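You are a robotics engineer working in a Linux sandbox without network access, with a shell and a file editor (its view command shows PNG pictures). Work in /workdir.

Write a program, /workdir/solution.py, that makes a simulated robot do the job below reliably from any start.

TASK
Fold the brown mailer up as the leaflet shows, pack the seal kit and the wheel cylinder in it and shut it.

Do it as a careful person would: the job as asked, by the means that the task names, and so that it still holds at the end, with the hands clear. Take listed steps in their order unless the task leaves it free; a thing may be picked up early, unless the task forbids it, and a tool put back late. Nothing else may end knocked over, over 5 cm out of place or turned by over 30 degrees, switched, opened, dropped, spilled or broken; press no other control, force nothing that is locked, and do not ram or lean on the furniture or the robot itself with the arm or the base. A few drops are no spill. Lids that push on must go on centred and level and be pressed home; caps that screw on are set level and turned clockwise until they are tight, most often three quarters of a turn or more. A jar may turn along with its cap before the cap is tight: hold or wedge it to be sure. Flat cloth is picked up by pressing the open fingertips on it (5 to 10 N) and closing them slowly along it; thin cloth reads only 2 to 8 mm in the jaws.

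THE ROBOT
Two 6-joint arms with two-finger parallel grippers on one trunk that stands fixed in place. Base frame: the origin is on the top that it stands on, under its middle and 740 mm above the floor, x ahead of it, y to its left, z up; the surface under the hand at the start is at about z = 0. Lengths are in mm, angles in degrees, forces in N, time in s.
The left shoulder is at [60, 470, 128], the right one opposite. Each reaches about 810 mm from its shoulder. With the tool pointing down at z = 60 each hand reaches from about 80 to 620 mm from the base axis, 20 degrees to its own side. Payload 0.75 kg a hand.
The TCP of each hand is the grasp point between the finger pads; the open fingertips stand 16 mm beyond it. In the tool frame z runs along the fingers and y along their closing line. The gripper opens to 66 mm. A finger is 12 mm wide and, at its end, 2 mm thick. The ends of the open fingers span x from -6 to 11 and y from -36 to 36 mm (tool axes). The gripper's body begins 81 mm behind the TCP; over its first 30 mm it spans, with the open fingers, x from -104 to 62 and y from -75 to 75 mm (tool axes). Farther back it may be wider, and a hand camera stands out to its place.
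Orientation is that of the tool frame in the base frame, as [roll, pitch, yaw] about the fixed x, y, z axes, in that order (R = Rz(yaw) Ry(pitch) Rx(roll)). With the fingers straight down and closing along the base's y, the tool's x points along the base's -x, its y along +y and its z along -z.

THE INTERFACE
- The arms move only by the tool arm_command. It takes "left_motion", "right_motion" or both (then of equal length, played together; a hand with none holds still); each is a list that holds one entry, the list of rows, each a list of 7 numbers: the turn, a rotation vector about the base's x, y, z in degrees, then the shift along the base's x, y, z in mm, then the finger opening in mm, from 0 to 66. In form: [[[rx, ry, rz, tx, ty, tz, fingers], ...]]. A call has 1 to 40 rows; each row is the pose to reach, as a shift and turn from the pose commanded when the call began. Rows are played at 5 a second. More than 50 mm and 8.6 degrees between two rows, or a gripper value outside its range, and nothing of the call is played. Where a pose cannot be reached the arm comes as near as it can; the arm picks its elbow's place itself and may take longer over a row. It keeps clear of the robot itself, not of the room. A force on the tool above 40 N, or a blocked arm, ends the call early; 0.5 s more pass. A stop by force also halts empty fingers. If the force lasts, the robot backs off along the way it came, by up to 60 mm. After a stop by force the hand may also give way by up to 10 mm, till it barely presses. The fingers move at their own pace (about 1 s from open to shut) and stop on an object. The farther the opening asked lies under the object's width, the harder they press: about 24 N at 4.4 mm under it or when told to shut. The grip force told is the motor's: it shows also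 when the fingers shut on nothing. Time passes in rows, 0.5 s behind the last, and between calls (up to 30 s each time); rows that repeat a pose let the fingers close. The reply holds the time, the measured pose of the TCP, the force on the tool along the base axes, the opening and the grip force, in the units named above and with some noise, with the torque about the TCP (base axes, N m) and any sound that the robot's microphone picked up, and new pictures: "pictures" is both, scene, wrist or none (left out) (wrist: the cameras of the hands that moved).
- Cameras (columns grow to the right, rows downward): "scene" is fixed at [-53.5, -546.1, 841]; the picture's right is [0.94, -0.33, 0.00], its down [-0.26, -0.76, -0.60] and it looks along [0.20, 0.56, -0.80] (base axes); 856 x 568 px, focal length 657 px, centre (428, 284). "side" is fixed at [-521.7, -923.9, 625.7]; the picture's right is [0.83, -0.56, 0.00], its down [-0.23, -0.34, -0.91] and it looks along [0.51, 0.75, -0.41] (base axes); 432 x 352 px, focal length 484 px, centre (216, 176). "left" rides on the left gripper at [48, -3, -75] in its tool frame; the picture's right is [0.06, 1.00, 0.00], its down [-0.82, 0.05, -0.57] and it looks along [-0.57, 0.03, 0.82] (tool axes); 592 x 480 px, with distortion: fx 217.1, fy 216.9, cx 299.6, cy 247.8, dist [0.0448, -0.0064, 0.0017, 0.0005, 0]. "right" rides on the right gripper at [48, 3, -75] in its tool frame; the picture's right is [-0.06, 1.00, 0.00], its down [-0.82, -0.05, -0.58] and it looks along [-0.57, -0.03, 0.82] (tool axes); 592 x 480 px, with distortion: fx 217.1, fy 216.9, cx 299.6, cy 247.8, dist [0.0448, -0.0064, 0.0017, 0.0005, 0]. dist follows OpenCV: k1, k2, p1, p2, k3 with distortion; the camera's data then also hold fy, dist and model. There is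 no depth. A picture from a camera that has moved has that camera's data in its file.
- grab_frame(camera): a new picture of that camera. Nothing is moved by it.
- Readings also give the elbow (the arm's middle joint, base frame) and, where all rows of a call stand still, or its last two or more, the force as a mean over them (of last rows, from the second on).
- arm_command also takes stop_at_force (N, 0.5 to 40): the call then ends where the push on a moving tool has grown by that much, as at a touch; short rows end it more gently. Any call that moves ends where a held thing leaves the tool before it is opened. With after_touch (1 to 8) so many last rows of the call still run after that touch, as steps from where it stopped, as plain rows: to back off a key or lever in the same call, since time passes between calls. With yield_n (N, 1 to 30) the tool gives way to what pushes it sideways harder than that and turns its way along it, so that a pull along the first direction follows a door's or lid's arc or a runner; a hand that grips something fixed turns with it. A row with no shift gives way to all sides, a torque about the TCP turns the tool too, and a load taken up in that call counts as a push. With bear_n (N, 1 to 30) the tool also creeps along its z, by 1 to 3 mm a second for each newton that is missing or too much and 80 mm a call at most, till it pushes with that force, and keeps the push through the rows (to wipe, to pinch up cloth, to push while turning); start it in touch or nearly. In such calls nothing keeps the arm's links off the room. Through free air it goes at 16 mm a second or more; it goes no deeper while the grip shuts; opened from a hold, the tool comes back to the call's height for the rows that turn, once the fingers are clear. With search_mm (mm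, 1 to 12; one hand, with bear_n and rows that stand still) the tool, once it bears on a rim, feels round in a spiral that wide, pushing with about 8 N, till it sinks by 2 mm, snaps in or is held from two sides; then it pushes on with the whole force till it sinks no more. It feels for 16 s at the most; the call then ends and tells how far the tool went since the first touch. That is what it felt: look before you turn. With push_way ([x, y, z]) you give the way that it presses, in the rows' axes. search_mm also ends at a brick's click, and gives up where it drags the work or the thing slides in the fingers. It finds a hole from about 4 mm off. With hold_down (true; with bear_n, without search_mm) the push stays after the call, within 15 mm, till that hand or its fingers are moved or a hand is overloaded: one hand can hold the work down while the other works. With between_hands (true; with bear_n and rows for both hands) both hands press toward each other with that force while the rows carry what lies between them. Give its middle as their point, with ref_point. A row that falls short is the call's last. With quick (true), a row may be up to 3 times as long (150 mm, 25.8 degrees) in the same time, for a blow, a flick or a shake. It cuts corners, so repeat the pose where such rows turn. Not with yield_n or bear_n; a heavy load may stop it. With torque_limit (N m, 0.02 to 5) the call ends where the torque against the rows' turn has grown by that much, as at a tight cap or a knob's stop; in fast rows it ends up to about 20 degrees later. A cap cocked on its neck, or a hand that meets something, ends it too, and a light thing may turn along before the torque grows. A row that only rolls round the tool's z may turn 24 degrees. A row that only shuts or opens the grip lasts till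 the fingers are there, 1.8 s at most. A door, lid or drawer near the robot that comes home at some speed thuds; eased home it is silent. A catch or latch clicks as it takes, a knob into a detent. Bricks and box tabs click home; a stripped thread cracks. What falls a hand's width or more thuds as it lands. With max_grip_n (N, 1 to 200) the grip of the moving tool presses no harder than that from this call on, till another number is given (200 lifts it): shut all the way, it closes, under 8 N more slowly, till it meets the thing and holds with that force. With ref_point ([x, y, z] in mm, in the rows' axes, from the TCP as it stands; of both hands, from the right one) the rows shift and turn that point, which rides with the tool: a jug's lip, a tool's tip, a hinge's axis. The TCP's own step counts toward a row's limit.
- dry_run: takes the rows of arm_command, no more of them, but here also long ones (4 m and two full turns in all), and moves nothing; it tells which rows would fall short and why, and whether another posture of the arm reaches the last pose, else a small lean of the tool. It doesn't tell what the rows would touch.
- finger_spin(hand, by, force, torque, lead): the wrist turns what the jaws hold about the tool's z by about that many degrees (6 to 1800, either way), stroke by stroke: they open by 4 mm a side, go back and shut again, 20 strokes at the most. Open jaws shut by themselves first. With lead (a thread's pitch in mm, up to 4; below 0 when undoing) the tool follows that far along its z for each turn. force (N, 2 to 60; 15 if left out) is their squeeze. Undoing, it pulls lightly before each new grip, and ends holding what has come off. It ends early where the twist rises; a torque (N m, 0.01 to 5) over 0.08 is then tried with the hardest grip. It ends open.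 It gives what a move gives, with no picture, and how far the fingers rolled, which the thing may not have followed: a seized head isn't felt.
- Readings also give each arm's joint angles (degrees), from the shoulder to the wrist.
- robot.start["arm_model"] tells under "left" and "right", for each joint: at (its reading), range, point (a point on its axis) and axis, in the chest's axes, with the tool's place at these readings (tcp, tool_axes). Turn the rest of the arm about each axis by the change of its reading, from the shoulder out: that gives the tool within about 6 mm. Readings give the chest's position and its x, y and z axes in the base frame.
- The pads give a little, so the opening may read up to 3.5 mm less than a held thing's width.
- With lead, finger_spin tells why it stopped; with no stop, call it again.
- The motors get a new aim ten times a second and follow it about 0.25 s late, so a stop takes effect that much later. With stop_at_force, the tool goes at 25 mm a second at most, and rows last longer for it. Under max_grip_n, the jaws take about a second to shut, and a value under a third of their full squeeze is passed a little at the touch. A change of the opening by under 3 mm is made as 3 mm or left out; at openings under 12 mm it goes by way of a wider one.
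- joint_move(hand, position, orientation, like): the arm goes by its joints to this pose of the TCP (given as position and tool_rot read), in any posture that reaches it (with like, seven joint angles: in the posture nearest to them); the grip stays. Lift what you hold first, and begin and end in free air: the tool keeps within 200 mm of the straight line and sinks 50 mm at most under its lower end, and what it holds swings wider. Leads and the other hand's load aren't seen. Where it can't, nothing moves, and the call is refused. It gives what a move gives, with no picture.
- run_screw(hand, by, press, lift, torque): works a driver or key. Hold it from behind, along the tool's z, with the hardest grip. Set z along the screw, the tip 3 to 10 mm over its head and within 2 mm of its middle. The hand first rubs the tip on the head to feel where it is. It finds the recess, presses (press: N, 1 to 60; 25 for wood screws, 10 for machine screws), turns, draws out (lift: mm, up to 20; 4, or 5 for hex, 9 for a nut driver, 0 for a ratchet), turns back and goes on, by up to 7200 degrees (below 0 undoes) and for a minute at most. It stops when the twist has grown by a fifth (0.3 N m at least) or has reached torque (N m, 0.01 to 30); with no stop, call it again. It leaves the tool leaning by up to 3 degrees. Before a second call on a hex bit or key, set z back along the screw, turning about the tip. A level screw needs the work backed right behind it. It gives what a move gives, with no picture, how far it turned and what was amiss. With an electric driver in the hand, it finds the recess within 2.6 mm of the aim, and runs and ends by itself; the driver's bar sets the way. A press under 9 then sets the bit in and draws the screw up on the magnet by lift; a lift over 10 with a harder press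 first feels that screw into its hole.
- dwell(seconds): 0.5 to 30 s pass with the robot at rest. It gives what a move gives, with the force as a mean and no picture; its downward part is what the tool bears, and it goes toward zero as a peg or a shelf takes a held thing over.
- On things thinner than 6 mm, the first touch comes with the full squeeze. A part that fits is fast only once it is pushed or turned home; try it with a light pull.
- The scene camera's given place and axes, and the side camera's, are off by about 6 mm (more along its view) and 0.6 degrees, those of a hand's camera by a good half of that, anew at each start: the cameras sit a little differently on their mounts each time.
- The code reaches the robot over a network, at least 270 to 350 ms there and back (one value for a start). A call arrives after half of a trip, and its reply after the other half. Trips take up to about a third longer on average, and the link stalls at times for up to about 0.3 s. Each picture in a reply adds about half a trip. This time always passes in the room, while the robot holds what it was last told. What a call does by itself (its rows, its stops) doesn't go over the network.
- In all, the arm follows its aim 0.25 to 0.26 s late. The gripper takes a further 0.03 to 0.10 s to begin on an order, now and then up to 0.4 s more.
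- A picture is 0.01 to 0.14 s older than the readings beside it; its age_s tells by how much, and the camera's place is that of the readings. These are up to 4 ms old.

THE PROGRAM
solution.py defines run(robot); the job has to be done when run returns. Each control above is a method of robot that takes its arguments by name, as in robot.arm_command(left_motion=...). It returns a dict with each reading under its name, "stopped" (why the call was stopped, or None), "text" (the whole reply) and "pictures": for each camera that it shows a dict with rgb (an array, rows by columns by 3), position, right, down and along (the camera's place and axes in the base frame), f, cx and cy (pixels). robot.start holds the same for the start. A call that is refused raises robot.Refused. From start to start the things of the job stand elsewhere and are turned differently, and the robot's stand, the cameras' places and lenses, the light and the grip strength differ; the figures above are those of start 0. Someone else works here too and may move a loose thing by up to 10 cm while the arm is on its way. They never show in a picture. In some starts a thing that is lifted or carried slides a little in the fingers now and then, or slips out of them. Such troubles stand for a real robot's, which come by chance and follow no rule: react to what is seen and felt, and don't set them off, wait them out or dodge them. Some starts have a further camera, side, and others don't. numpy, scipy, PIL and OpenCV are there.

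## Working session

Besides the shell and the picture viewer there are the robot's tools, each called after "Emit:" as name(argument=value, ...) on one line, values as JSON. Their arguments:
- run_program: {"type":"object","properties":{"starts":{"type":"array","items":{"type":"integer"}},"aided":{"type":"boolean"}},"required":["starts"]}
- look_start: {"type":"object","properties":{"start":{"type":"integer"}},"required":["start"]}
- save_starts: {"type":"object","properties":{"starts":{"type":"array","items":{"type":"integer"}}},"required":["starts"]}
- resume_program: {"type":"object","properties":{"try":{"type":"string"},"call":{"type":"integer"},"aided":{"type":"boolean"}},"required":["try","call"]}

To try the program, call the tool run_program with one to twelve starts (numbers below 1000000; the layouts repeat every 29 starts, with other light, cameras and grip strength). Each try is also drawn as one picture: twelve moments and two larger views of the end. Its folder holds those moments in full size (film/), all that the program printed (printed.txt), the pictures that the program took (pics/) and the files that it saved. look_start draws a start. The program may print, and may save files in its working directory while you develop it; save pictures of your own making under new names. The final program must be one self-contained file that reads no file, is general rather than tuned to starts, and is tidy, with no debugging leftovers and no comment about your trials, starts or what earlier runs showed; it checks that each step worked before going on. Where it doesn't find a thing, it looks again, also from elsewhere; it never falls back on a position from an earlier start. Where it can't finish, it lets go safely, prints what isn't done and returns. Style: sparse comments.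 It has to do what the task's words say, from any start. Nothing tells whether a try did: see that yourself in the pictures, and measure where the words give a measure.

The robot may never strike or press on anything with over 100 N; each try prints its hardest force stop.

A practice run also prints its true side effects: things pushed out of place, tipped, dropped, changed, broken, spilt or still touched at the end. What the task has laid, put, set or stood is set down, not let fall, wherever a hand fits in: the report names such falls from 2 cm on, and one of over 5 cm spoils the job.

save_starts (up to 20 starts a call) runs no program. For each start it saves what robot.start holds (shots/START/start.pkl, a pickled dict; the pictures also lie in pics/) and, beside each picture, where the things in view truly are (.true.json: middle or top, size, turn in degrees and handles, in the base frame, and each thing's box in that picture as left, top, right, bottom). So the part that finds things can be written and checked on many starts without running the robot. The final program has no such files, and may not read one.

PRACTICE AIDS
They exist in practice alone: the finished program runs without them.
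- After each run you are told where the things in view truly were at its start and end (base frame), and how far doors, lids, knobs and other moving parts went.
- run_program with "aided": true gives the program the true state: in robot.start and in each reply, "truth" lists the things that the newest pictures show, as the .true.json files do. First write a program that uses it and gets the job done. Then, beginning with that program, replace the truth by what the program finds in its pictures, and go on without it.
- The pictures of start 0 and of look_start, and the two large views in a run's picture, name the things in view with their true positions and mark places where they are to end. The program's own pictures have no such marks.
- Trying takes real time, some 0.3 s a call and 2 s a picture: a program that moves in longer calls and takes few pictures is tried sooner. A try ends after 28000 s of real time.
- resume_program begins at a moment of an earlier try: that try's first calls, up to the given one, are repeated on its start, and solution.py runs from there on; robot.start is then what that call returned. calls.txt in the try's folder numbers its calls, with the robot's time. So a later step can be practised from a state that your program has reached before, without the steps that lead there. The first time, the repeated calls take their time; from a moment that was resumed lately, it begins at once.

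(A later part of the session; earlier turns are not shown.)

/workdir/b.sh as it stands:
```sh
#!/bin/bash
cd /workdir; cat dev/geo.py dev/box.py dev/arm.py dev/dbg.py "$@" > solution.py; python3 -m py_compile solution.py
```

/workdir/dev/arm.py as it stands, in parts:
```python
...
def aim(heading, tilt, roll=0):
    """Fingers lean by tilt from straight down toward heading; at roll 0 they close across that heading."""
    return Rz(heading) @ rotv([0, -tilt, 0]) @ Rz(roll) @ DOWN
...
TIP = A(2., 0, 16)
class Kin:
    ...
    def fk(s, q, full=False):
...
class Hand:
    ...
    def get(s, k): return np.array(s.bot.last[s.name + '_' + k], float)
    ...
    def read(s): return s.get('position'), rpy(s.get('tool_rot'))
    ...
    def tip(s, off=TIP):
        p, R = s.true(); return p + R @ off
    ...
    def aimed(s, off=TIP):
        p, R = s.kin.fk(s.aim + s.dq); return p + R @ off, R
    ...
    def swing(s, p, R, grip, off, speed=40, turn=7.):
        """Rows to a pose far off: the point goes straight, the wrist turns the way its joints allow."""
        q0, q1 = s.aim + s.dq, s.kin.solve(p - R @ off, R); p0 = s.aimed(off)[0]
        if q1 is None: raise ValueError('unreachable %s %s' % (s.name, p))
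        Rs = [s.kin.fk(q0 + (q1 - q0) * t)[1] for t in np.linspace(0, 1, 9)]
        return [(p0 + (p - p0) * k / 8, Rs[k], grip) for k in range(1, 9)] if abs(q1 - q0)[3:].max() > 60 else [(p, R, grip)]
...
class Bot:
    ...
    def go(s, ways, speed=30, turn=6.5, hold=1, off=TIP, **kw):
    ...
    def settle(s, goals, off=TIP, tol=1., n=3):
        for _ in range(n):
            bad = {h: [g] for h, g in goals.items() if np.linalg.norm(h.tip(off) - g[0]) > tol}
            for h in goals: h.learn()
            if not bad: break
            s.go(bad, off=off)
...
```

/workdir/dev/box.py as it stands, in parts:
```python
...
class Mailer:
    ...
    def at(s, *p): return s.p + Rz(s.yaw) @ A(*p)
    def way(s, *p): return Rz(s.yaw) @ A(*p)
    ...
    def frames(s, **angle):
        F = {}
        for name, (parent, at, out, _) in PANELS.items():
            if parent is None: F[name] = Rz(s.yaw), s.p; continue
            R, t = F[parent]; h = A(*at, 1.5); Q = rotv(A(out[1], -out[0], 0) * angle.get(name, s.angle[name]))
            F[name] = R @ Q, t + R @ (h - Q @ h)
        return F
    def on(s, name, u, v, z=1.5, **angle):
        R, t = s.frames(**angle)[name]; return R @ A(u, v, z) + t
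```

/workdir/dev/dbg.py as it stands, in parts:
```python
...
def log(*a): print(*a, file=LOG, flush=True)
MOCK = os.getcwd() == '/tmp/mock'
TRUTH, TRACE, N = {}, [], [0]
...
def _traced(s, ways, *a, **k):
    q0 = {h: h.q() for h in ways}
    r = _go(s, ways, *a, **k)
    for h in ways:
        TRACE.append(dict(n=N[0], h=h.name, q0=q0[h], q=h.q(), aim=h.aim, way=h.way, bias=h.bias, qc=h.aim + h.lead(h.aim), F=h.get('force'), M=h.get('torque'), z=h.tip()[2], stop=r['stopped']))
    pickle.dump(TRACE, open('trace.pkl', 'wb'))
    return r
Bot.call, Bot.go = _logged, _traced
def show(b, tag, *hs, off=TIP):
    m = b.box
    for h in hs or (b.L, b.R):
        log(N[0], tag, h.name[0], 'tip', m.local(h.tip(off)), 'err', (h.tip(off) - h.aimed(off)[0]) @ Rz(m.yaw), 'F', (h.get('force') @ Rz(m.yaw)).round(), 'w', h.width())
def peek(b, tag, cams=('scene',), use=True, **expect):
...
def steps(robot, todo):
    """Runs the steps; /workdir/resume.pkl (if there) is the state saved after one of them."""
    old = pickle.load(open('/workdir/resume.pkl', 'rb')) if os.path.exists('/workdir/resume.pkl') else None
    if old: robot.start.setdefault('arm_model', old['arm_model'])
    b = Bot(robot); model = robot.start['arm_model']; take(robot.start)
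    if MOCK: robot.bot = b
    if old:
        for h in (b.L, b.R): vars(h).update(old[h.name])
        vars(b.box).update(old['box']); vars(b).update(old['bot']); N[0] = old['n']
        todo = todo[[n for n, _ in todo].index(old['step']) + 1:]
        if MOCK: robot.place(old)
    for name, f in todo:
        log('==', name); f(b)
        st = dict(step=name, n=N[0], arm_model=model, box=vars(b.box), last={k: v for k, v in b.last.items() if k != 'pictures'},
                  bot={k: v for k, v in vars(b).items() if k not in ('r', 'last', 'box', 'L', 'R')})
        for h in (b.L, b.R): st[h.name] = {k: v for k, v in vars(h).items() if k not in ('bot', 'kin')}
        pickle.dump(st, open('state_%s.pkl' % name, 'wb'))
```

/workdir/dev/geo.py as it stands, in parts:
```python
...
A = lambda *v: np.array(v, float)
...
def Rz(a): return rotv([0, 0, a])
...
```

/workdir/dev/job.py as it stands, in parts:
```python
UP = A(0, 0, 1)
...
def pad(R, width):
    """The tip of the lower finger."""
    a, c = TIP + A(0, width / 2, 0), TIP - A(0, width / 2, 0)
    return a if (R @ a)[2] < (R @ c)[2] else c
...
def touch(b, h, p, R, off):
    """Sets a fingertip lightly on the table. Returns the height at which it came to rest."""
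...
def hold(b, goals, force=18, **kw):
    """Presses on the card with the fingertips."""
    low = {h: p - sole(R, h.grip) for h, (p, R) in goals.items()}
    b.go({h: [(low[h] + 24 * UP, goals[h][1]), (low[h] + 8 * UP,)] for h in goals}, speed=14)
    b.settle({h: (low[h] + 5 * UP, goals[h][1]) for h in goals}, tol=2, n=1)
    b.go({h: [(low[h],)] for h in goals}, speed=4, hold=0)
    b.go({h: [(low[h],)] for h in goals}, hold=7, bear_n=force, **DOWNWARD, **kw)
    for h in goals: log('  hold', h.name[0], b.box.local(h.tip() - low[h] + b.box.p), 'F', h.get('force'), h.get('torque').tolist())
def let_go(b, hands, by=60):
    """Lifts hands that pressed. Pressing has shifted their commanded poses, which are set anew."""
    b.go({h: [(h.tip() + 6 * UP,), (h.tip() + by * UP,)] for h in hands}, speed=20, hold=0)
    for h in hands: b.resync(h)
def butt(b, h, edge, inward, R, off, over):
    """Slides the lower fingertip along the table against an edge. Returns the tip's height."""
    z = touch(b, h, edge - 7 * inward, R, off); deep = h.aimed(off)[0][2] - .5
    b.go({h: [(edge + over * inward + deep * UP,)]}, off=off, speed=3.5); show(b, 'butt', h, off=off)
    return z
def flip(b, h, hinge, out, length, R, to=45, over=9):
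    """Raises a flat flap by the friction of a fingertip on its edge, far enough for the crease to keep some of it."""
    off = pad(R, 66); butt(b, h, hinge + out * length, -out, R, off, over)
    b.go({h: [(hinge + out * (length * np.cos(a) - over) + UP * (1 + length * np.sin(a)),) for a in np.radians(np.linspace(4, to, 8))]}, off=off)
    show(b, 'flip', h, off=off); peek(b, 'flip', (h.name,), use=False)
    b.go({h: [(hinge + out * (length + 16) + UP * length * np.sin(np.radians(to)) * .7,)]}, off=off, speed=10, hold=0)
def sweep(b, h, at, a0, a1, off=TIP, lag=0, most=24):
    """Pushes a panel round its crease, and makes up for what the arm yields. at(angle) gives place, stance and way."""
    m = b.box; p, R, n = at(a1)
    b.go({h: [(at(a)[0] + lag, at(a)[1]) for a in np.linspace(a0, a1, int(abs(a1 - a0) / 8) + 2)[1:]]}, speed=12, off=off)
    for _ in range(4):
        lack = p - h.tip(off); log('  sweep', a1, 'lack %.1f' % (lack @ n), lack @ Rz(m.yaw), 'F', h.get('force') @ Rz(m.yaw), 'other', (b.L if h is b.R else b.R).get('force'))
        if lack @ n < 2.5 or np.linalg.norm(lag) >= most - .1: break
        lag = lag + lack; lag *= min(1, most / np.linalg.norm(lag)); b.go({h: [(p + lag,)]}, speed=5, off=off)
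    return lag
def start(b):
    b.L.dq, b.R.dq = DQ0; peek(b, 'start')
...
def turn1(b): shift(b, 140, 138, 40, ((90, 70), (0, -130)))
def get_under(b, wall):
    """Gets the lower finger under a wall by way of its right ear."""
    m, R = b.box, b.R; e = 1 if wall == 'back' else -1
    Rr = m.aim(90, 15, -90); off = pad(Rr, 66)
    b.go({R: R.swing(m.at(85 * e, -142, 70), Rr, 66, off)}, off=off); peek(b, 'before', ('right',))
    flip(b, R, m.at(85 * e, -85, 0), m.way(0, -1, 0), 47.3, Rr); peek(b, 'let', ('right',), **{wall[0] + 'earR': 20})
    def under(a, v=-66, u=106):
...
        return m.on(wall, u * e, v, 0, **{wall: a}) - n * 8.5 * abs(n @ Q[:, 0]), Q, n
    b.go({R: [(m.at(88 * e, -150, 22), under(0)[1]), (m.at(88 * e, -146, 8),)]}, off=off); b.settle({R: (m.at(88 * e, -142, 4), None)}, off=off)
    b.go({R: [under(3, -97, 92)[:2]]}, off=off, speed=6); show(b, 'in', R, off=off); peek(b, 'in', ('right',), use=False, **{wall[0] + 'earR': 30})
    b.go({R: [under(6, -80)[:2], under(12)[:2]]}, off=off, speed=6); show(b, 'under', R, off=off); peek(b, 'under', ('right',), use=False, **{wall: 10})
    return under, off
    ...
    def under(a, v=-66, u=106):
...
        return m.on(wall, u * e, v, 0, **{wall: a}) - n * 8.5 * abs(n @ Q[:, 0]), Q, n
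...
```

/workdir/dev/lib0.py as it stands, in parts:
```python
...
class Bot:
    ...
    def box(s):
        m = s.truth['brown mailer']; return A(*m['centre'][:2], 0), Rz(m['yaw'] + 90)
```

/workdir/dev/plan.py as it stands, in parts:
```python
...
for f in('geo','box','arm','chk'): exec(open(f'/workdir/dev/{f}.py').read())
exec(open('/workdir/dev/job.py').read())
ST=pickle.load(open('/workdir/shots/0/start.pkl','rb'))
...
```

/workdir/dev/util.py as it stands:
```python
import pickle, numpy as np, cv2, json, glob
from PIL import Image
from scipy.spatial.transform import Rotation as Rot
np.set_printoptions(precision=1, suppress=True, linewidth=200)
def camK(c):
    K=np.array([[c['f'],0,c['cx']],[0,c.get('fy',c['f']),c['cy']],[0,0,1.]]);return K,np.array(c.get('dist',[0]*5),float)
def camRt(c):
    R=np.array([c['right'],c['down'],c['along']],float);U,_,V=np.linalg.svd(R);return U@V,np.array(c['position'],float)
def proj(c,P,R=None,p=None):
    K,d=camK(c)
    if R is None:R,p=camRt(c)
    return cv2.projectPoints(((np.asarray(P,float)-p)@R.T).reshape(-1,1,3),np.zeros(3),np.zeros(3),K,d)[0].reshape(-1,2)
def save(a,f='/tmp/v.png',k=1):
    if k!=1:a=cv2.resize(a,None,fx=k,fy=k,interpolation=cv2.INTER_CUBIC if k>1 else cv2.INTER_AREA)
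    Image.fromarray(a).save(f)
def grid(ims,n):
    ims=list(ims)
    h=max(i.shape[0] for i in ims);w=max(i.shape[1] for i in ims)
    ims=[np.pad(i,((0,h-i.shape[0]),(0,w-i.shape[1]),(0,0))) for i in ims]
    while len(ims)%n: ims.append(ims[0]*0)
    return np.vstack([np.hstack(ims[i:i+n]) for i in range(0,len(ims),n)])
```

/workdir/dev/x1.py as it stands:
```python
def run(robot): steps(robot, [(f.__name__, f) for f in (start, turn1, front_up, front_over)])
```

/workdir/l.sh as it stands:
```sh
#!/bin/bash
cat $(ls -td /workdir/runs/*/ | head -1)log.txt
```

```bash
cd /workdir && ./l.sh
```

```text
== front_up
  hold l [-1.4 -6.  -0.6] F [-1.3  7.9 27. ] [0.0, 0.26, -0.25]
22 before t 39.7 ([138.0, 133.0, 2.0], 39.0, 0) 
  touch r z 0.8 give 0.66 pen 4.3 F [ 0.9  4.1 14.6]
28 butt r tip [ -82.6 -132.2    1.7] err [ 2.4 -8.9  5.2] F [-19. -20.   9.] w 65.9
29 flip r tip [ -86.  -110.9   33.6] err [-1.  -1.4 -0.9] F [-4. -4. -6.] w 65.9
30 flip t 53.1 ([138.0, 133.0, 2.0], 39.0, 0) fearR=6
32 let t 55.5 ([138.0, 133.0, 2.0], 39.0, 0) fearR=6
37 in r tip [-90.  -99.6   2.5] err [ 2.  -2.6  0.9] F [-11.  -8.   5.] w 65.9
38 in t 65.1 ([139.0, 132.0, 2.0], 39.0, 0) fearR=24
39 under r tip [-101.5  -76.     3.1] err [  4.1 -10.   -6. ] F [ -5. -14.  -9.] w 65.9
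40 under t 68.0 ([138.0, 133.0, 2.0], 39.0, 0) front=11 fearR=37
  sweep 50 lack 11.0 [-0.2 10.4 17.3] F [  0.1  -8.7 -16. ] other [-4.4  6.6 25.6]
  sweep 50 lack 0.8 [-0.5  2.3  1.9] F [  0.4  -9.2 -17.7] other [-6.   6.9 28.7]
43 swing50 t 72.7 ([135.0, 133.0, 2.0], 36.0, 0) front=60 fearR=45
  sweep 90 lack 1.5 [  1.5 -11.  -16.9] F [-12.4 -10.5  -1.9] other [-6.1  4.7 25.4]
45 swing90 t 75.4 ([134.0, 134.0, 2.0], 35.0, 0) front=36 fearR=23
  sweep 120 lack 10.0 [  2.2 -11.1 -16.3] F [-13.4 -11.6  -2.8] other [-6.2  4.6 25.4]
  sweep 120 lack -1.0 [0.2 1.3 2.4] F [-8.1 -6.5  0.4] other [-5.6  4.5 25.4]
48 swing120 t 79.6 ([135.0, 133.0, 2.0], 35.0, 0) front=36 fearR=23
== front_over
52 alone t 84.9 ([135.0, 133.0, 2.0], 35.0, 0) front=36 fearR=23
52 alone l tip [117.   38.6 103.1] err [ 0.4 -1.9  2.7] F [ -0. -10.  -4.] w 0.0
52 alone r tip [-30.5 -68.   48.9] err [-2.4 -1.2 -4.2] F [-7. -6.  0.] w 65.9
  sweep 145 lack -1.7 [-2.8 -0.3  0.1] F [-6.1 -5.2  2.6] other [ 5.6 -6.5 -3.9]
54 swing145 t 87.3 ([135.0, 133.0, 2.0], 35.0, 0) front=36 fearR=23
  sweep 165 lack -0.7 [-1.1  0.7  0.4] F [-13.1  -8.6   0.8] other [ 4.7 -5.2 -4.3]
56 swing165 t 89.4 ([135.0, 133.0, 2.0], 35.0, 0) front=36 fearR=23
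59 free t 93.4 ([135.0, 133.0, 2.0], 35.0, 0) front=36 fearR=23
```

```bash
cd /workdir && cat > /tmp/a.py <<'E'
import sys,glob,pickle
sys.path.insert(0,'/workdir/dev')
from util import *
for f in('geo','box','arm'): exec(open(f'/workdir/dev/{f}.py').read())
st=pickle.load(open('/workdir/shots/0/start.pkl','rb'))
K={h:Kin(st['arm_model'][h],A(0,0,128)) for h in('left','right')}
np.set_printoptions(precision=2)
for t in pickle.load(open('runs/029_start0/trace.pkl','rb')):
    if t['h']!='right' or t['n']%2: continue
    J=K[t['h']].fk(t['q'],True)[2]
    tau=np.degrees(J[:3]).T@t['F']/1000+J[3:].T@t['M']
    print(t['n'],'e',t['qc']-t['q'],'tau',-tau,'F',t['F'],'M',t['M'])
E
python3 /tmp/a.py
```

```text
24 e [-0.01 -2.68  0.46  0.31 -0.48 -0.1 ] tau [ 0.94  0.02  4.4  -0.2   2.73 -0.05] F [ 4.8 15.2 -2.6] M [-0.3   0.18  0.04]
26 e [-0.03  0.08 -0.01  0.14 -0.32 -0.23] tau [ 0.11  4.9   3.3  -0.13  0.09 -0.01] F [ 0.7  1.7 11.3] M [-0.67 -0.13  0.08]
28 e [ 0.94  0.37 -0.81  0.8  -0.87 -0.66] tau [ 1.38  1.35 -6.86  1.09 -4.92 -0.23] F [ -2.3 -27.5   8.7] M [-0.16 -0.29 -0.27]
34 e [ 0.12 -0.32 -0.48  0.61 -0.28 -0.52] tau [-1.46  0.91 -2.84  1.01 -2.1   0.06] F [ -4.9 -10.7   4.7] M [0.03 0.2  0.3 ]
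36 e [ 0.16 -0.87 -0.22 -0.2   0.06  0.2 ] tau [ 1.82  0.41  2.39 -0.69  0.88  0.03] F [ 5.9  5.3 -0.4] M [0.03 0.23 0.29]
42 e [ 1.33 -3.92 -1.52  0.84 -0.15 -0.56] tau [ 3.7  -8.89 -7.57  1.77 -0.04 -0.27] F [  6.1  -6.9 -17.7] M [ 0.22  0.03 -0.41]
44 e [ 0.05 -0.23 -0.81  0.29  0.13 -0.33] tau [-0.88 -1.14 -5.03  0.3  -2.75 -0.01] F [ -3.  -16.   -1.9] M [ 0.28 -0.05 -0.09]
46 e [-0.23  0.   -1.36  0.02  0.66 -0.25] tau [-0.58 -1.78 -5.47  0.21 -3.1  -0.04] F [ -3.1 -17.4  -2.8] M [ 0.35 -0.02 -0.1 ]
```

```bash
cd /workdir && python3 - <<'E'
s=open('dev/job.py').read()
a=s.index('def sweep(');z=s.index('def start(')
s=s[:a]+'''def follow(b, h, way, off=TIP, lag=0, most=28, near=2.5, tries=3):
    """Goes through poses under load, one at a time, and leads by what the arm has yielded so far."""
    for k, (p, R) in enumerate(way + way[-1:] * tries):
        if b.go({h: [(p + lag, R)]}, speed=9, off=off, hold=0)['stopped']: return None
        lack = p - h.tip(off); log('    lack', lack @ Rz(b.box.yaw), 'lag', (lag + 0 * p) @ Rz(b.box.yaw), 'F', (h.get('force') @ Rz(b.box.yaw)).round(), 'other', (b.L if h is b.R else b.R).get('force').round()) if k % 3 == 0 or k >= len(way) - 1 else 0
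        if k >= len(way) - 1 and np.linalg.norm(lack) < near: break
        lag = lag + .85 * lack; lag *= min(1, most / np.linalg.norm(lag))
    return lag
def arc(at, a0, a1, step=9): return [at(a) for a in np.linspace(a0, a1, int(abs(a1 - a0) / step) + 2)[1:]]
'''+s[z:]
a=s.index('def get_under(')
s=s[:a]+'''def under(m, wall, a, v=-64, u=102):
    Q = m.aim(*(A(90, 55, -90) + A(-24, -31, 48) * min(a / 110, 1))); n = m.frames(**{wall: a})[wall][0][:, 2]
    return m.on(wall, u * (1 if wall == 'back' else -1), v, 0, **{wall: a}) - n * 8.5 * abs(n @ Q[:, 0]), Q
def get_under(b, wall):
    """Gets the lower finger under a wall by way of its right ear."""
    m, R = b.box, b.R; e = 1 if wall == 'back' else -1
    Rr = m.aim(90, 15, -90); off = pad(Rr, 66)
    b.go({R: R.swing(m.at(85 * e, -142, 70), Rr, 66, off)}, off=off); peek(b, 'before', ('right',))
    flip(b, R, m.at(85 * e, -85, 0), m.way(0, -1, 0), 47.3, Rr); peek(b, 'let', ('right',), **{wall[0] + 'earR': 20})
    b.go({R: [(m.at(88 * e, -150, 22), under(m, wall, 0)[1]), (m.at(88 * e, -146, 8),)]}, off=off); b.settle({R: (m.at(88 * e, -142, 4), None)}, off=off)
    b.go({R: [under(m, wall, 3, -97, 92)]}, off=off, speed=6); show(b, 'in', R, off=off); peek(b, 'in', ('right',), use=False, **{wall[0] + 'earR': 30})
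    return off
def front_in(b):
    m, L, R = b.box, b.L, b.R; Rl = m.aim(-160, 38, -105)
    b.go({L: L.swing(m.at(3, -15, 70), Rl, 0, TIP)}); hold(b, {L: (m.at(3, -15, 3), Rl)})
    get_under(b, 'front')
def front_up(b):
    m, L, R = b.box, b.L, b.R; off = pad(R.aimed()[1], 66); at = lambda a: under(m, 'front', a); a0 = 12
    lag = follow(b, R, [under(m, 'front', 6, -80), at(12)], off, tries=0)
    for a in (50, 90, 120):
        lag = follow(b, R, arc(at, a0, a), off, lag, tries=0); a0 = a; peek(b, 'swing%d' % a, ('scene',), front=a)
    b.kept = lag
def front_over(b):
    m, L, R = b.box, b.L, b.R; off = pad(R.aimed()[1], 66); at = lambda a: under(m, 'front', a)
    let_go(b, [L], 50); b.go({L: [(m.at(90, 40, 120),)]}); peek(b, 'alone', ('scene',), use=False); show(b, 'alone', off=off); a0, lag = 120, b.kept
    for a in (145, 165):
        lag = follow(b, R, arc(at, a0, a), off, lag, tries=1); a0 = a; peek(b, 'swing%d' % a, ('scene',), use=False, front=a)
    b.go({R: arc(at, 165, 65) + [(m.at(-110, -110, 80),)]}, off=off); peek(b, 'free', ('right', 'scene'), front=82)
'''
open('dev/job.py','w').write(s)
E
echo "def run(robot): steps(robot, [(f.__name__, f) for f in (start, turn1, front_in, front_up, front_over)])" > dev/x1.py;./b.sh dev/job.py dev/x1.py; OWN=1 ./mock.py 0 | tail -4
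```

```text
free 
mock ok
left [ 32. -19. 129.   4.  38.   2.] [ 64.   9. 137.  67.  66. 154.] maxstep [5. 4. 3. 3. 5. 5.]
right [ 57.   7.  76.  11.  33. -34.] [ 80.  35. 114.  81.  62.  52.] maxstep [ 3.  4.  4.  9.  4. 10.]
```

Emit:
resume_program(try="028_start0", call=15, aided=true)

```text
start 0: the program ran to its end; ended at 104 s after 57 calls; force stops 1, the hardest at 51 N; side effects: none; picture: runs/030_start0/film.png
truly, at the start (base frame, mm): brown mailer middle [159.0, 145.0, 2.0], turned -79.0 degrees; seal kit middle [77.0, -302.0, 20.0], turned 164.0 degrees; brown mailer inside top [163.0, 146.0, 3.0], turned -79.0 degrees; wheel cylinder middle [104.0, -210.0, 25.0], turned 164.0 degrees; brown mailer right lid wing middle [341.0, 77.0, 2.0], turned to 0.0 degrees (shut 90.0, open 0.0); brown mailer right back ear middle [260.0, 55.0, 2.0], turned to 0.0 degrees (shut 90.0, open 0.0); brown mailer lid middle [322.0, 176.0, 2.0], turned to -0.0 degrees (shut 90.0, open 0.0); brown mailer tuck flap middle [399.0, 191.0, 2.0], turned to -0.0 degrees (shut 90.0, open 0.0); brown mailer back wall middle [241.0, 161.0, 2.0], turned to -0.0 degrees (shut 90.0, open 0.0); blue shorts middle [345.0, -374.0, 33.0], its own corners (two of the hem, then the upper outer ends) [[337.0, -426.0, 1.0], [454.0, -421.0, 1.0], [468.0, -313.0, 3.0], [319.0, -286.0, 3.0]], the middle of its top edge [424.0, -358.0, 1.0], 18% lying open; box leaflet middle [577.0, 127.0, 133.0], turned -96.0 degrees; brown mailer right outer wall middle [182.0, 26.0, 2.0], turned to -0.0 degrees (shut 90.0, open 0.0); brown mailer right wall top middle [188.0, -9.0, 2.0], turned to -0.0 degrees (shut 90.0, open 0.0); brown mailer right inner wall middle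 [195.0, -43.0, 2.0], turned to -0.0 degrees (shut 90.0, open 0.0); brown mailer left lid wing middle [303.0, 275.0, 2.0], turned to 0.0 degrees (shut 90.0, open 0.0); brown mailer left back ear middle [220.0, 266.0, 2.0], turned to 0.0 degrees (shut 90.0, open 0.0)
truly, at the end (base frame, mm): brown mailer middle [148.0, 170.0, 2.0], turned -76.0 degrees; seal kit middle [77.0, -302.0, 20.0], turned 164.0 degrees; brown mailer inside top [152.0, 171.0, 3.0], turned -76.0 degrees; wheel cylinder middle [104.0, -210.0, 25.0], turned 164.0 degrees; brown mailer right front ear middle [94.0, 46.0, 4.0], turned to 5.4 degrees (shut 90.0, open 0.0); brown mailer front wall middle [67.0, 150.0, 2.0], turned to 0.0 degrees (shut 90.0, open 0.0); brown mailer back wall middle [230.0, 190.0, 2.0], turned to -0.0 degrees (shut 90.0, open 0.0); brown mailer left back ear middle [203.0, 294.0, 2.0], turned to 0.2 degrees (shut 90.0, open 0.0); brown mailer left lid wing middle [286.0, 307.0, 2.0], turned to 0.1 degrees (shut 90.0, open 0.0); brown mailer lid middle [310.0, 209.0, 2.0], turned to 0.0 degrees (shut 90.0, open 0.0); brown mailer right outer wall middle [177.0, 52.0, 2.0], turned to 0.0 degrees (shut 90.0, open 0.0); brown mailer right wall top middle [186.0, 17.0, 2.0], turned to 0.6 degrees (shut 90.0, open 0.0); brown mailer left outer wall middle [120.0, 287.0, 2.0], turned to 0.0 degrees (shut 90.0, open 0.0); brown mailer right inner wall middle [194.0, -17.0, 2.0], turned to -0.0 degrees (shut 90.0, open 0.0); brown mailer left wall top middle [111.0, 322.0, 2.0], turned to -0.0 degrees (shut 90.0, open 0.0); brown mailer tuck flap middle [387.0, 228.0, 2.0], turned to -0.0 degrees (shut 90.0, open 0.0)
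truly, parts that move: brown mailer right lid wing turns from 90 (shut) to 0 (open) degrees: 0 at the start, 0 to 0.2 on the way, 0.2 at the end; brown mailer right back ear turns from 90 (shut) to 0 (open) degrees: 0 at the start, 0 to 0.2 on the way, 0.1 at the end; brown mailer lid turns from 90 (shut) to 0 (open) degrees: -0 at the start, -0 to -0 on the way, 0 at the end; brown mailer tuck flap turns from 90 (shut) to 0 (open) degrees: -0 at the start, -0 to -0 on the way, -0 at the end; brown mailer back wall turns from 90 (shut) to 0 (open) degrees: -0 at the start, -0 to -0 on the way, -0 at the end; brown mailer right outer wall turns from 90 (shut) to 0 (open) degrees: -0 at the start, -0 to 0.1 on the way, 0 at the end; brown mailer right wall top turns from 90 (shut) to 0 (open) degrees: -0 at the start, -0 to 0.7 on the way, 0.6 at the end; brown mailer right inner wall turns from 90 (shut) to 0 (open) degrees: -0 at the start, -0 to -0 on the way, -0 at the end
```

```bash
cd /workdir && ./l.sh
```

```text
== front_in
  hold l [-1.4 -6.  -0.6] F [-1.3  7.9 27. ] [0.0, 0.26, -0.25]
22 before t 39.7 ([138.0, 133.0, 2.0], 39.0, 0) 
  touch r z 0.8 give 0.66 pen 4.3 F [ 1.8  8.7 15.6]
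28 butt r tip [ -82.9 -132.3    1.5] err [ 2.1 -9.   5. ] F [-18. -20.   8.] w 65.9
29 flip r tip [ -86.2 -110.7   32.9] err [-1.2 -1.3 -1.5] F [-2. -3. -5.] w 65.9
30 flip t 53.2 ([138.0, 133.0, 2.0], 39.0, 0) fearR=4
32 let t 55.5 ([138.0, 133.0, 2.0], 39.0, 0) fearR=4
36 >> stopped in row 6 (right hand): the force on the tool passed its limit at 51 N (the readings are from after the stop); the commanded pose is now the measured one
36 in r tip [ -85.9 -132.2    2.3] err [0. 0. 0.] F [4. 0. 1.] w 65.9
37 in t 63.1 ([139.0, 133.0, 2.0], 39.0, 0) 
== front_up
    lack [-2.5 -0.3 -3.4] lag [0. 0. 0.] F [-10.  -8.   4.] other [0. 3. 2.]
    lack [-0.1 -0.1  0.5] lag [-2.1 -0.3 -2.9] F [-3. -3. -5.] other [-1.  1.  2.]
    lack [ 0.4 -1.6  3. ] lag [-2.1 -0.3 -2.9] F [ 0. -1. -7.] other [-0.  2.  2.]
    lack [-0.5  0.3 -0.2] lag [-2.  -2.1 -0.4] F [ 1. -1. -7.] other [1. 2. 0.]
    lack [ 0.8  0.1 -0.3] lag [-2.5 -1.9 -0.6] F [ 1. -1. -7.] other [-0.  1.  2.]
45 swing50 t 72.5 ([148.0, 170.0, 2.0], 14.0, 0) fearR=5
    lack [-0.5  1.3 -1.4] lag [-1.4 -2.7 -0.6] F [ -3. -15.  -1.] other [0. 1. 1.]
    lack [-0.7 -0.1  1.2] lag [-1.9 -0.9 -1.9] F [ -5. -16.  -1.] other [1. 1. 1.]
    lack [-0.3 -0.3 -0.4] lag [-2.5 -1.  -0.9] F [ -5. -16.  -1.] other [-0.  1.  1.]
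51 swing90 t 79.6 ([148.0, 170.0, 2.0], 14.0, 0) fearR=5
    lack [-0.8  0.  -0.4] lag [-2.5 -1.  -0.9] F [ -5. -18.   0.] other [0. 0. 2.]
    lack [ 0.9 -1.  -0.9] lag [-3.  -1.5 -0.5] F [ -5. -14.   0.] other [0. 1. 1.]
56 swing120 t 84.5 ([148.0, 170.0, 2.0], 14.0, 0) fearR=5
== front_over
60 alone t 89.8 ([148.0, 170.0, 2.0], 14.0, 0) fearR=5
60 alone l tip [115.7  53.1 103.4] err [1.9 1.4 3.1] F [-0. -3. -8.] w 0.0
60 alone r tip [-29.4 -61.5  50.7] err [5.7 4.  2.6] F [-2. -9.  1.] w 65.9
    lack [ 1.1 -1.3  0.2] lag [-3.  -1.5 -0.5] F [ -7. -18.  -1.] other [ 1. -3. -8.]
    lack [0.2 2.1 3.5] lag [-2.1 -3.5 -2.2] F [-1. -1.  4.] other [ 1. -2. -7.]
    lack [-1.1  0.9  0.6] lag [-1.9 -1.7  0.8] F [ -6. -21.  -1.] other [ 1. -3. -6.]
65 swing145 t 94.9 ([148.0, 170.0, 2.0], 14.0, 0) fearR=5
    lack [-0.1 -0.6 -1.5] lag [-1.9 -1.7  0.8] F [ -6. -16.   1.] other [ 1. -3. -6.]
    lack [-0.6  0.6  1.1] lag [-1.9 -1.4 -0.3] F [ -8. -18.   2.] other [ 3. -3. -5.]
69 swing165 t 98.6 ([148.0, 170.0, 2.0], 14.0, 0) fearR=5
72 free t 103.1 ([148.0, 170.0, 2.0], 14.0, 0) fearR=5
```

```bash
cd /workdir
python3 - <<'E'
s=open('dev/job.py').read()
a=s.index('def butt(');z=s.index('def follow(')
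s=s[:a]+'''def butt(b, h, edge, inward, R, over):
    """Slides the lower fingertip along the table at an edge. Returns how far it got past it."""
    off = pad(R, 66); z = touch(b, h, edge - 7 * inward, R, off); deep = h.aimed(off)[0][2] - .5
    b.go({h: [(edge + over * inward + deep * UP,)]}, off=off, speed=3.5); show(b, 'butt', h, off=off)
    return (h.tip(off) - edge) @ inward
def flip(b, h, hinge, out, length, R, to=36, over=13):
    """Raises a flat flap by the friction of a fingertip on its edge, far enough for the crease to keep some of it."""
    off = pad(R, 66); butt(b, h, hinge + out * length, -out, R, over)
    b.go({h: [(hinge + out * (length * np.cos(a) - over) + UP * (1 + length * np.sin(a)),) for a in np.radians(np.linspace(5, to, 5))]}, off=off)
    show(b, 'flip', h, off=off); peek(b, 'flip', (h.name,), use=False)
    b.go({h: [(hinge + out * (length + 16) + UP * length * np.sin(np.radians(to)) * .7,)]}, off=off, speed=10, hold=0)
'''+s[z:]
a=s.index('    flip(b, R, m.at(85');z=s.index('def front_in(')
s=s[:a]+'''    for _ in range(3):
        flip(b, R, m.at(85 * e, -85, 0), m.way(0, -1, 0), 47.3, Rr); peek(b, 'let', ('right',), **{wall[0] + 'earR': 20})
        if butt(b, R, m.at(85 * e, -132.3, 0), m.way(0, 1, 0), m.aim(90, 40, -90), 16) > 5 or MOCK: break
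        b.go({R: [(m.at(85 * e, -142, 12),)]}, off=off)
    else: raise Failed('not under')
    b.go({R: [(m.at(86 * e, -114, 4),), under(m, wall, 3, -97, 92)]}, off=off, speed=6); show(b, 'in', R, off=off); peek(b, 'in', ('right',), use=False, **{wall[0] + 'earR': 30})
'''+s[z:]
s="class Failed(Exception): pass\n"+s
open('dev/job.py','w').write(s)
s=open('dev/dbg.py').read()
s=s.replace("log('==', name); f(b)","log('==', name)\n        try: f(b)\n        except Failed as e: log('FAILED', e); peek(b, 'failed', ('scene', 'left', 'right')); return")
s=s.replace("    pickle.dump(TRACE, open('trace.pkl', 'wb'))\n","    if r['stopped'] and 'limit' in r['stopped']: raise Failed('stop')\n")
open('dev/dbg.py','w').write(s)
E
./b.sh dev/job.py dev/x1.py; OWN=1 ./mock.py 0 | tail -4
```

```text
free 
mock ok
left [ 32. -19. 129.   4.  38.   2.] [ 64.   9. 137.  67.  66. 154.] maxstep [5. 4. 3. 3. 5. 5.]
right [ 64.   7.  76.  11.  33. -31.] [ 80.  35. 111.  81.  62.  52.] maxstep [ 2.  4.  4. 10.  4. 10.]
```

Emit:
resume_program(try="028_start0", call=15, aided=true)

```text
start 0: the program ran to its end; ended at 73 s after 30 calls; force stops 1, the hardest at 40 N; side effects: parcel is still touched; parcel right front ear is still touched; picture: runs/031_start0/film.png
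truly, at the start (base frame, mm): brown mailer middle [159.0, 145.0, 2.0], turned -79.0 degrees; seal kit middle [77.0, -302.0, 20.0], turned 164.0 degrees; brown mailer inside top [163.0, 146.0, 3.0], turned -79.0 degrees; wheel cylinder middle [104.0, -210.0, 25.0], turned 164.0 degrees; brown mailer right lid wing middle [341.0, 77.0, 2.0], turned to 0.0 degrees (shut 90.0, open 0.0); brown mailer right back ear middle [260.0, 55.0, 2.0], turned to 0.0 degrees (shut 90.0, open 0.0); brown mailer lid middle [322.0, 176.0, 2.0], turned to -0.0 degrees (shut 90.0, open 0.0); brown mailer tuck flap middle [399.0, 191.0, 2.0], turned to -0.0 degrees (shut 90.0, open 0.0); brown mailer back wall middle [241.0, 161.0, 2.0], turned to -0.0 degrees (shut 90.0, open 0.0); blue shorts middle [345.0, -374.0, 33.0], its own corners (two of the hem, then the upper outer ends) [[337.0, -426.0, 1.0], [454.0, -421.0, 1.0], [468.0, -313.0, 3.0], [319.0, -286.0, 3.0]], the middle of its top edge [424.0, -358.0, 1.0], 18% lying open; box leaflet middle [577.0, 127.0, 133.0], turned -96.0 degrees; brown mailer right outer wall middle [182.0, 26.0, 2.0], turned to -0.0 degrees (shut 90.0, open 0.0); brown mailer right wall top middle [188.0, -9.0, 2.0], turned to -0.0 degrees (shut 90.0, open 0.0); brown mailer right inner wall middle [195.0, -43.0, 2.0], turned to -0.0 degrees (shut 90.0, open 0.0); brown mailer left lid wing middle [303.0, 275.0, 2.0], turned to 0.0 degrees (shut 90.0, open 0.0); brown mailer left back ear middle [220.0, 266.0, 2.0], turned to 0.0 degrees (shut 90.0, open 0.0)
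truly, at the end (base frame, mm): brown mailer middle [136.0, 134.0, 2.0], turned -55.0 degrees; seal kit middle [77.0, -302.0, 20.0], turned 164.0 degrees; brown mailer inside top [140.0, 137.0, 4.0], turned -55.0 degrees; wheel cylinder middle [104.0, -210.0, 25.0], turned 164.0 degrees; brown mailer right front ear middle [129.0, 6.0, 24.0], turned to 41.8 degrees (shut 90.0, open 0.0); brown mailer back wall middle [206.0, 182.0, 2.0], turned to 0.9 degrees (shut 90.0, open 0.0); brown mailer front wall middle [68.0, 87.0, 10.0], turned to 11.0 degrees (shut 90.0, open 0.0); brown mailer right outer wall middle [205.0, 35.0, 2.0], turned to 0.0 degrees (shut 90.0, open 0.0); brown mailer right back ear middle [265.0, 92.0, 2.0], turned to 0.2 degrees (shut 90.0, open 0.0); brown mailer right wall top middle [225.0, 5.0, 2.0], turned to 0.6 degrees (shut 90.0, open 0.0); brown mailer left outer wall middle [68.0, 234.0, 3.0], turned to 0.5 degrees (shut 90.0, open 0.0); brown mailer left back ear middle [143.0, 270.0, 2.0], turned to 0.4 degrees (shut 90.0, open 0.0); brown mailer lid middle [273.0, 229.0, 2.0], turned to 0.0 degrees (shut 90.0, open 0.0); brown mailer left front ear middle [8.0, 177.0, 10.0], turned to 0.2 degrees (shut 90.0, open 0.0); brown mailer right inner wall middle [245.0, -24.0, 3.0], turned to -0.0 degrees (shut 90.0, open 0.0); brown mailer right lid wing middle [330.0, 145.0, 2.0], turned to 0.2 degrees (shut 90.0, open 0.0)
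truly, parts that move: brown mailer right lid wing turns from 90 (shut) to 0 (open) degrees: 0 at the start, 0 to 0.2 on the way, 0.2 at the end; brown mailer right back ear turns from 90 (shut) to 0 (open) degrees: 0 at the start, 0 to 0.2 on the way, 0.2 at the end; brown mailer lid turns from 90 (shut) to 0 (open) degrees: -0 at the start, -0 to -0 on the way, 0 at the end; brown mailer tuck flap turns from 90 (shut) to 0 (open) degrees: -0 at the start, -0 to -0 on the way, -0 at the end; brown mailer back wall turns from 90 (shut) to 0 (open) degrees: -0 at the start, -0 to 0.9 on the way, 0.9 at the end; brown mailer right outer wall turns from 90 (shut) to 0 (open) degrees: -0 at the start, -0 to 0.1 on the way, 0 at the end; brown mailer right wall top turns from 90 (shut) to 0 (open) degrees: -0 at the start, -0 to 0.7 on the way, 0.6 at the end; brown mailer right inner wall turns from 90 (shut) to 0 (open) degrees: -0 at the start, -0 to -0 on the way, -0 at the end
```

```bash
cd /workdir && ./l.sh
```

```text
== front_in
  hold l [-1.2 -5.8 -0.6] F [-1.2  8.  27. ] [0.0, 0.25, -0.25]
22 before t 39.7 ([138.0, 133.0, 2.0], 39.0, 0) 
  touch r z 0.8 give 0.66 pen 4.3 F [ 0.9  2.4 13.8]
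28 butt r tip [ -82.  -131.9    1.6] err [  3.1 -12.6   5. ] F [-21. -24.  11.] w 65.9
29 flip r tip [ -83.9 -113.2   29.7] err [ 1.1 -3.   0.9] F [-1. -2. -9.] w 65.9
30 flip t 52.5 ([139.0, 133.0, 2.0], 39.0, 0) fearR=4
32 let t 54.7 ([139.0, 133.0, 2.0], 39.0, 0) fearR=4
  touch r z 0.3 give 0.65 pen 3.8 F [ 2.2 -3.2 10.9]
37 butt r tip [ -79.8 -120.8    2. ] err [ 5.2 -4.5  4.7] F [ -9. -14.  14.] w 65.9
38 in r tip [-88.  -99.    2.6] err [ 4. -2.  1.] F [ 3. -0.  6.] w 65.9
39 in t 66.1 ([139.0, 133.0, 2.0], 39.0, 0) fearR=24
== front_up
    lack [-6.1  5.8  1.2] lag [0. 0. 0.] F [15.  0. -7.] other [-2.  6. 26.]
    lack [-2.6  9.4  5.1] lag [-5.2  4.9  1. ] F [ -1. -18.  -5.] other [-4.  9. 26.]
42 >> stopped in row 2 (left hand): the force on the tool passed its limit at 40 N (the readings are from after the stop); the commanded pose is now the measured one
FAILED stop
45 failed t 71.1 ([136.0, 134.0, 2.0], 35.0, 1) front=11 fearR=42
```

```bash
cd /workdir
python3 - <<'E'
s=open('dev/job.py').read()
s=s.replace("def follow(b, h, way, off=TIP, lag=0, most=28, near=2.5, tries=3):","def follow(b, h, way, off=TIP, lag=0, most=28, near=2.5, tries=3, loose=None):")
s=s.replace("lag = lag + .85 * lack; lag *= min(1, most / np.linalg.norm(lag))","lag = lag + .85 * lack; lag *= min(1, most / np.linalg.norm(lag))\n        if loose is not None: lag -= loose * (lag @ loose - np.clip(lag @ loose, -14, 4 + k))")
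s=s.replace("def under(m, wall, a, v=-64, u=102):\n","def under(m, wall, a, v=None, u=None):\n    v = v or -76 + 8 * min(a / 90, 1); u = u or 109 - 6 * min(a / 90, 1)\n")
s=s.replace("[(m.at(86 * e, -114, 4),), under(m, wall, 3, -97, 92)]","[(m.at(88 * e, -114, 4),), under(m, wall, 3, -100, 108)]")
s=s.replace("hold(b, {L: (m.at(3, -15, 3), Rl)})","hold(b, {L: (m.at(0, -15, 3), Rl)}, 16)")
s=s.replace("lag = follow(b, R, [under(m, 'front', 6, -80), at(12)], off, tries=0)","b.go({R: [under(m, 'front', 3, -73), under(m, 'front', 12, -72)]}, off=off, speed=6); lag = m.way(0, 4, 0); show(b, 'under', off=off); peek(b, 'under', ('scene', 'right'), front=12)")
s=s.replace("lag, tries=0); a0","lag, tries=0, loose=m.way(0, 1, 0) if a < 60 else None); a0")
open('dev/job.py','w').write(s)
E
./b.sh dev/job.py dev/x1.py; OWN=1 ./mock.py 0 | tail -4
```

```text
free 
mock ok
left [ 32. -19. 129.   4.  38.   2.] [ 64.   9. 137.  68.  66. 154.] maxstep [5. 4. 3. 3. 5. 5.]
right [ 64.   7.  77.  11.  33. -34.] [ 80.  35. 114.  83.  62.  52.] maxstep [ 2.  5.  4. 10.  4. 10.]
```

Emit:
resume_program(try="028_start0", call=15, aided=true)

```text
start 0: the program ran to its end; ended at 107 s after 60 calls; force stops 0; side effects: none; picture: runs/032_start0/film.png
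truly, at the start (base frame, mm): brown mailer middle [159.0, 145.0, 2.0], turned -79.0 degrees; seal kit middle [77.0, -302.0, 20.0], turned 164.0 degrees; brown mailer inside top [163.0, 146.0, 3.0], turned -79.0 degrees; wheel cylinder middle [104.0, -210.0, 25.0], turned 164.0 degrees; brown mailer right lid wing middle [341.0, 77.0, 2.0], turned to 0.0 degrees (shut 90.0, open 0.0); brown mailer right back ear middle [260.0, 55.0, 2.0], turned to 0.0 degrees (shut 90.0, open 0.0); brown mailer lid middle [322.0, 176.0, 2.0], turned to -0.0 degrees (shut 90.0, open 0.0); brown mailer tuck flap middle [399.0, 191.0, 2.0], turned to -0.0 degrees (shut 90.0, open 0.0); brown mailer back wall middle [241.0, 161.0, 2.0], turned to -0.0 degrees (shut 90.0, open 0.0); blue shorts middle [345.0, -374.0, 33.0], its own corners (two of the hem, then the upper outer ends) [[337.0, -426.0, 1.0], [454.0, -421.0, 1.0], [468.0, -313.0, 3.0], [319.0, -286.0, 3.0]], the middle of its top edge [424.0, -358.0, 1.0], 18% lying open; box leaflet middle [577.0, 127.0, 133.0], turned -96.0 degrees; brown mailer right outer wall middle [182.0, 26.0, 2.0], turned to -0.0 degrees (shut 90.0, open 0.0); brown mailer right wall top middle [188.0, -9.0, 2.0], turned to -0.0 degrees (shut 90.0, open 0.0); brown mailer right inner wall middle [195.0, -43.0, 2.0], turned to -0.0 degrees (shut 90.0, open 0.0); brown mailer left lid wing middle [303.0, 275.0, 2.0], turned to 0.0 degrees (shut 90.0, open 0.0); brown mailer left back ear middle [220.0, 266.0, 2.0], turned to 0.0 degrees (shut 90.0, open 0.0)
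truly, at the end (base frame, mm): brown mailer middle [193.0, 180.0, 2.0], turned -37.0 degrees; seal kit middle [77.0, -302.0, 20.0], turned 164.0 degrees; brown mailer inside top [196.0, 183.0, 3.0], turned -37.0 degrees; wheel cylinder middle [104.0, -210.0, 25.0], turned 164.0 degrees; brown mailer back wall middle [244.0, 247.0, 2.0], turned to -0.0 degrees (shut 90.0, open 0.0); brown mailer front wall middle [152.0, 127.0, 30.0], turned to 61.4 degrees (shut 90.0, open 0.0); brown mailer left back ear middle [158.0, 311.0, 2.0], turned to 1.3 degrees (shut 90.0, open 0.0); brown mailer left outer wall middle [97.0, 254.0, 2.0], turned to -0.0 degrees (shut 90.0, open 0.0); brown mailer left front ear middle [67.0, 193.0, 29.0], turned to -0.6 degrees (shut 90.0, open 0.0); brown mailer right front ear middle [241.0, 67.0, 32.0], turned to 17.4 degrees (shut 90.0, open 0.0); brown mailer lid middle [294.0, 312.0, 2.0], turned to 0.0 degrees (shut 90.0, open 0.0); brown mailer left wall top middle [69.0, 276.0, 2.0], turned to 0.0 degrees (shut 90.0, open 0.0); brown mailer right back ear middle [329.0, 180.0, 2.0], turned to 0.1 degrees (shut 90.0, open 0.0); brown mailer left lid wing middle [214.0, 373.0, 2.0], turned to 1.3 degrees (shut 90.0, open 0.0); brown mailer right outer wall middle [289.0, 107.0, 2.0], turned to 0.0 degrees (shut 90.0, open 0.0); brown mailer left inner wall middle [41.0, 297.0, 2.0], turned to 0.0 degrees (shut 90.0, open 0.0)
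truly, parts that move: brown mailer right lid wing turns from 90 (shut) to 0 (open) degrees: 0 at the start, 0 to 0.2 on the way, 0.2 at the end; brown mailer right back ear turns from 90 (shut) to 0 (open) degrees: 0 at the start, 0 to 0.2 on the way, 0.1 at the end; brown mailer lid turns from 90 (shut) to 0 (open) degrees: -0 at the start, -0.1 to -0 on the way, 0 at the end; brown mailer tuck flap turns from 90 (shut) to 0 (open) degrees: -0 at the start, -0 to -0 on the way, -0 at the end; brown mailer back wall turns from 90 (shut) to 0 (open) degrees: -0 at the start, -0 to 0.2 on the way, -0 at the end; brown mailer right outer wall turns from 90 (shut) to 0 (open) degrees: -0 at the start, -6.1 to 0.1 on the way, 0 at the end; brown mailer right wall top turns from 90 (shut) to 0 (open) degrees: -0 at the start, -0 to 5.5 on the way, 0.9 at the end; brown mailer right inner wall turns from 90 (shut) to 0 (open) degrees: -0 at the start, -0 to 0.2 on the way, 0.2 at the end
```

```bash
cd /workdir && ./l.sh
```

```text
== front_in
  hold l [-1.5 -4.2 -0.7] F [-2.5  7.6 24.5] [0.03, 0.18, -0.19]
22 before t 39.9 ([139.0, 133.0, 2.0], 39.0, 0) 
  touch r z 0.7 give 0.66 pen 4.2 F [ 2.8  6.2 14.6]
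28 butt r tip [ -81.6 -131.5    1.4] err [  3.4 -12.2   4.9] F [-19. -22.  11.] w 65.9
29 flip r tip [ -83.3 -112.9   30.1] err [ 1.7 -2.6  1.3] F [-2. -2. -8.] w 65.9
30 flip t 52.9 ([139.0, 133.0, 2.0], 39.0, 0) fearR=6
32 let t 55.0 ([139.0, 133.0, 2.0], 39.0, 0) fearR=6
  touch r z 0.3 give 0.65 pen 3.8 F [ 2.1 -1.7 13.9]
38 butt r tip [ -78.7 -120.2    1.9] err [ 6.3 -3.9  4.6] F [-11. -13.  11.] w 65.9
39 in r tip [-103.8 -102.6    2.5] err [ 4.2 -2.6  0.2] F [3. 1. 6.] w 65.9
40 in t 67.9 ([139.0, 133.0, 2.0], 39.0, 0) fearR=22
== front_up
41 under l tip [ 26.  -21.8 -15.5] err [-2.5 -5.1 -1.3] F [ 2.  6. 22.] w 0.0
41 under r tip [-103.7  -78.2    2.9] err [ 4.  -6.2 -6.7] F [ 6. -3. -9.] w 65.9
43 under t 70.8 ([139.0, 133.0, 2.0], 39.0, 0) front=9 fearR=36
    lack [-2.6  3.9 12.1] lag [-0.  4.  0.] F [  3.  -5. -15.] other [-4.  6. 23.]
    lack [0.5 4.8 2.3] lag [-1.4  6.  16. ] F [  1.  -9. -16.] other [-5.  5. 22.]
    lack [ 1.   2.4 -1. ] lag [-0.9  7.  17.9] F [  0.  -6. -15.] other [-4.  5. 22.]
49 swing50 t 77.4 ([137.0, 133.0, 2.0], 37.0, 0) front=57 fearR=44
    lack [-1.1  5.7  0.9] lag [-0.4  8.  17. ] F [ -6. -16.  -9.] other [-6.  6. 24.]
    lack [  3.2 -11.1 -10.9] lag [1.8 3.5 4.4] F [-15.  -6.   4.] other [-6.  5. 24.]
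    lack [-3.  -2.3 -4.6] lag [ 4.5 -5.9 -4.9] F [-10.  -2.   7.] other [-5.  4. 23.]
55 swing90 t 83.7 ([136.0, 134.0, 2.0], 35.0, 0) front=96 fearR=23
    lack [-0.7  3.  -1.2] lag [ 2.1 -7.8 -8.8] F [-16. -13.   9.] other [-4.  5. 23.]
    lack [ 9.7 -6.3  5. ] lag [  5.9  -3.  -12.3] F [-29. -18.  12.] other [-6. 12. 33.]
60 swing120 t 88.8 ([136.0, 134.0, 4.0], 35.0, 2) front=112 bearL=2 outerL=2 fearR=19 outerR=-6 topR=6
== front_over
64 alone t 94.0 ([175.0, 163.0, 2.0], 47.0, 0) front=66 fearR=17
64 alone l tip [119.1  41.9 102.2] err [ 2.7 -0.5  1.8] F [-1. -3. -9.] w 0.0
64 alone r tip [-26.4 -70.7  35.3] err [-0.7  0.3 -1.8] F [-8. -7.  2.] w 65.9
    lack [-13.5   8.8  10.7] lag [14.1 -8.4 -8.1] F [-13. -12.  -1.] other [ 2. -3. -8.]
    lack [-0.1  0.2 -0.3] lag [-0.2  1.7  3.4] F [-13. -12.   0.] other [ 2. -4. -6.]
68 swing145 t 98.1 ([187.0, 173.0, 2.0], 51.0, 0) front=62 fearR=17
    lack [-0.2 -0.5 -1.9] lag [-0.2  1.7  3.4] F [-9. -7.  2.] other [ 2. -2. -6.]
    lack [0.3 0.1 0. ] lag [-0.   1.3  2.3] F [-12. -11.   2.] other [ 4. -3. -5.]
72 swing165 t 101.7 ([193.0, 180.0, 2.0], 53.0, 0) front=62 fearR=17
75 free t 106.1 ([193.0, 180.0, 2.0], 53.0, 0) front=61 fearR=17
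```

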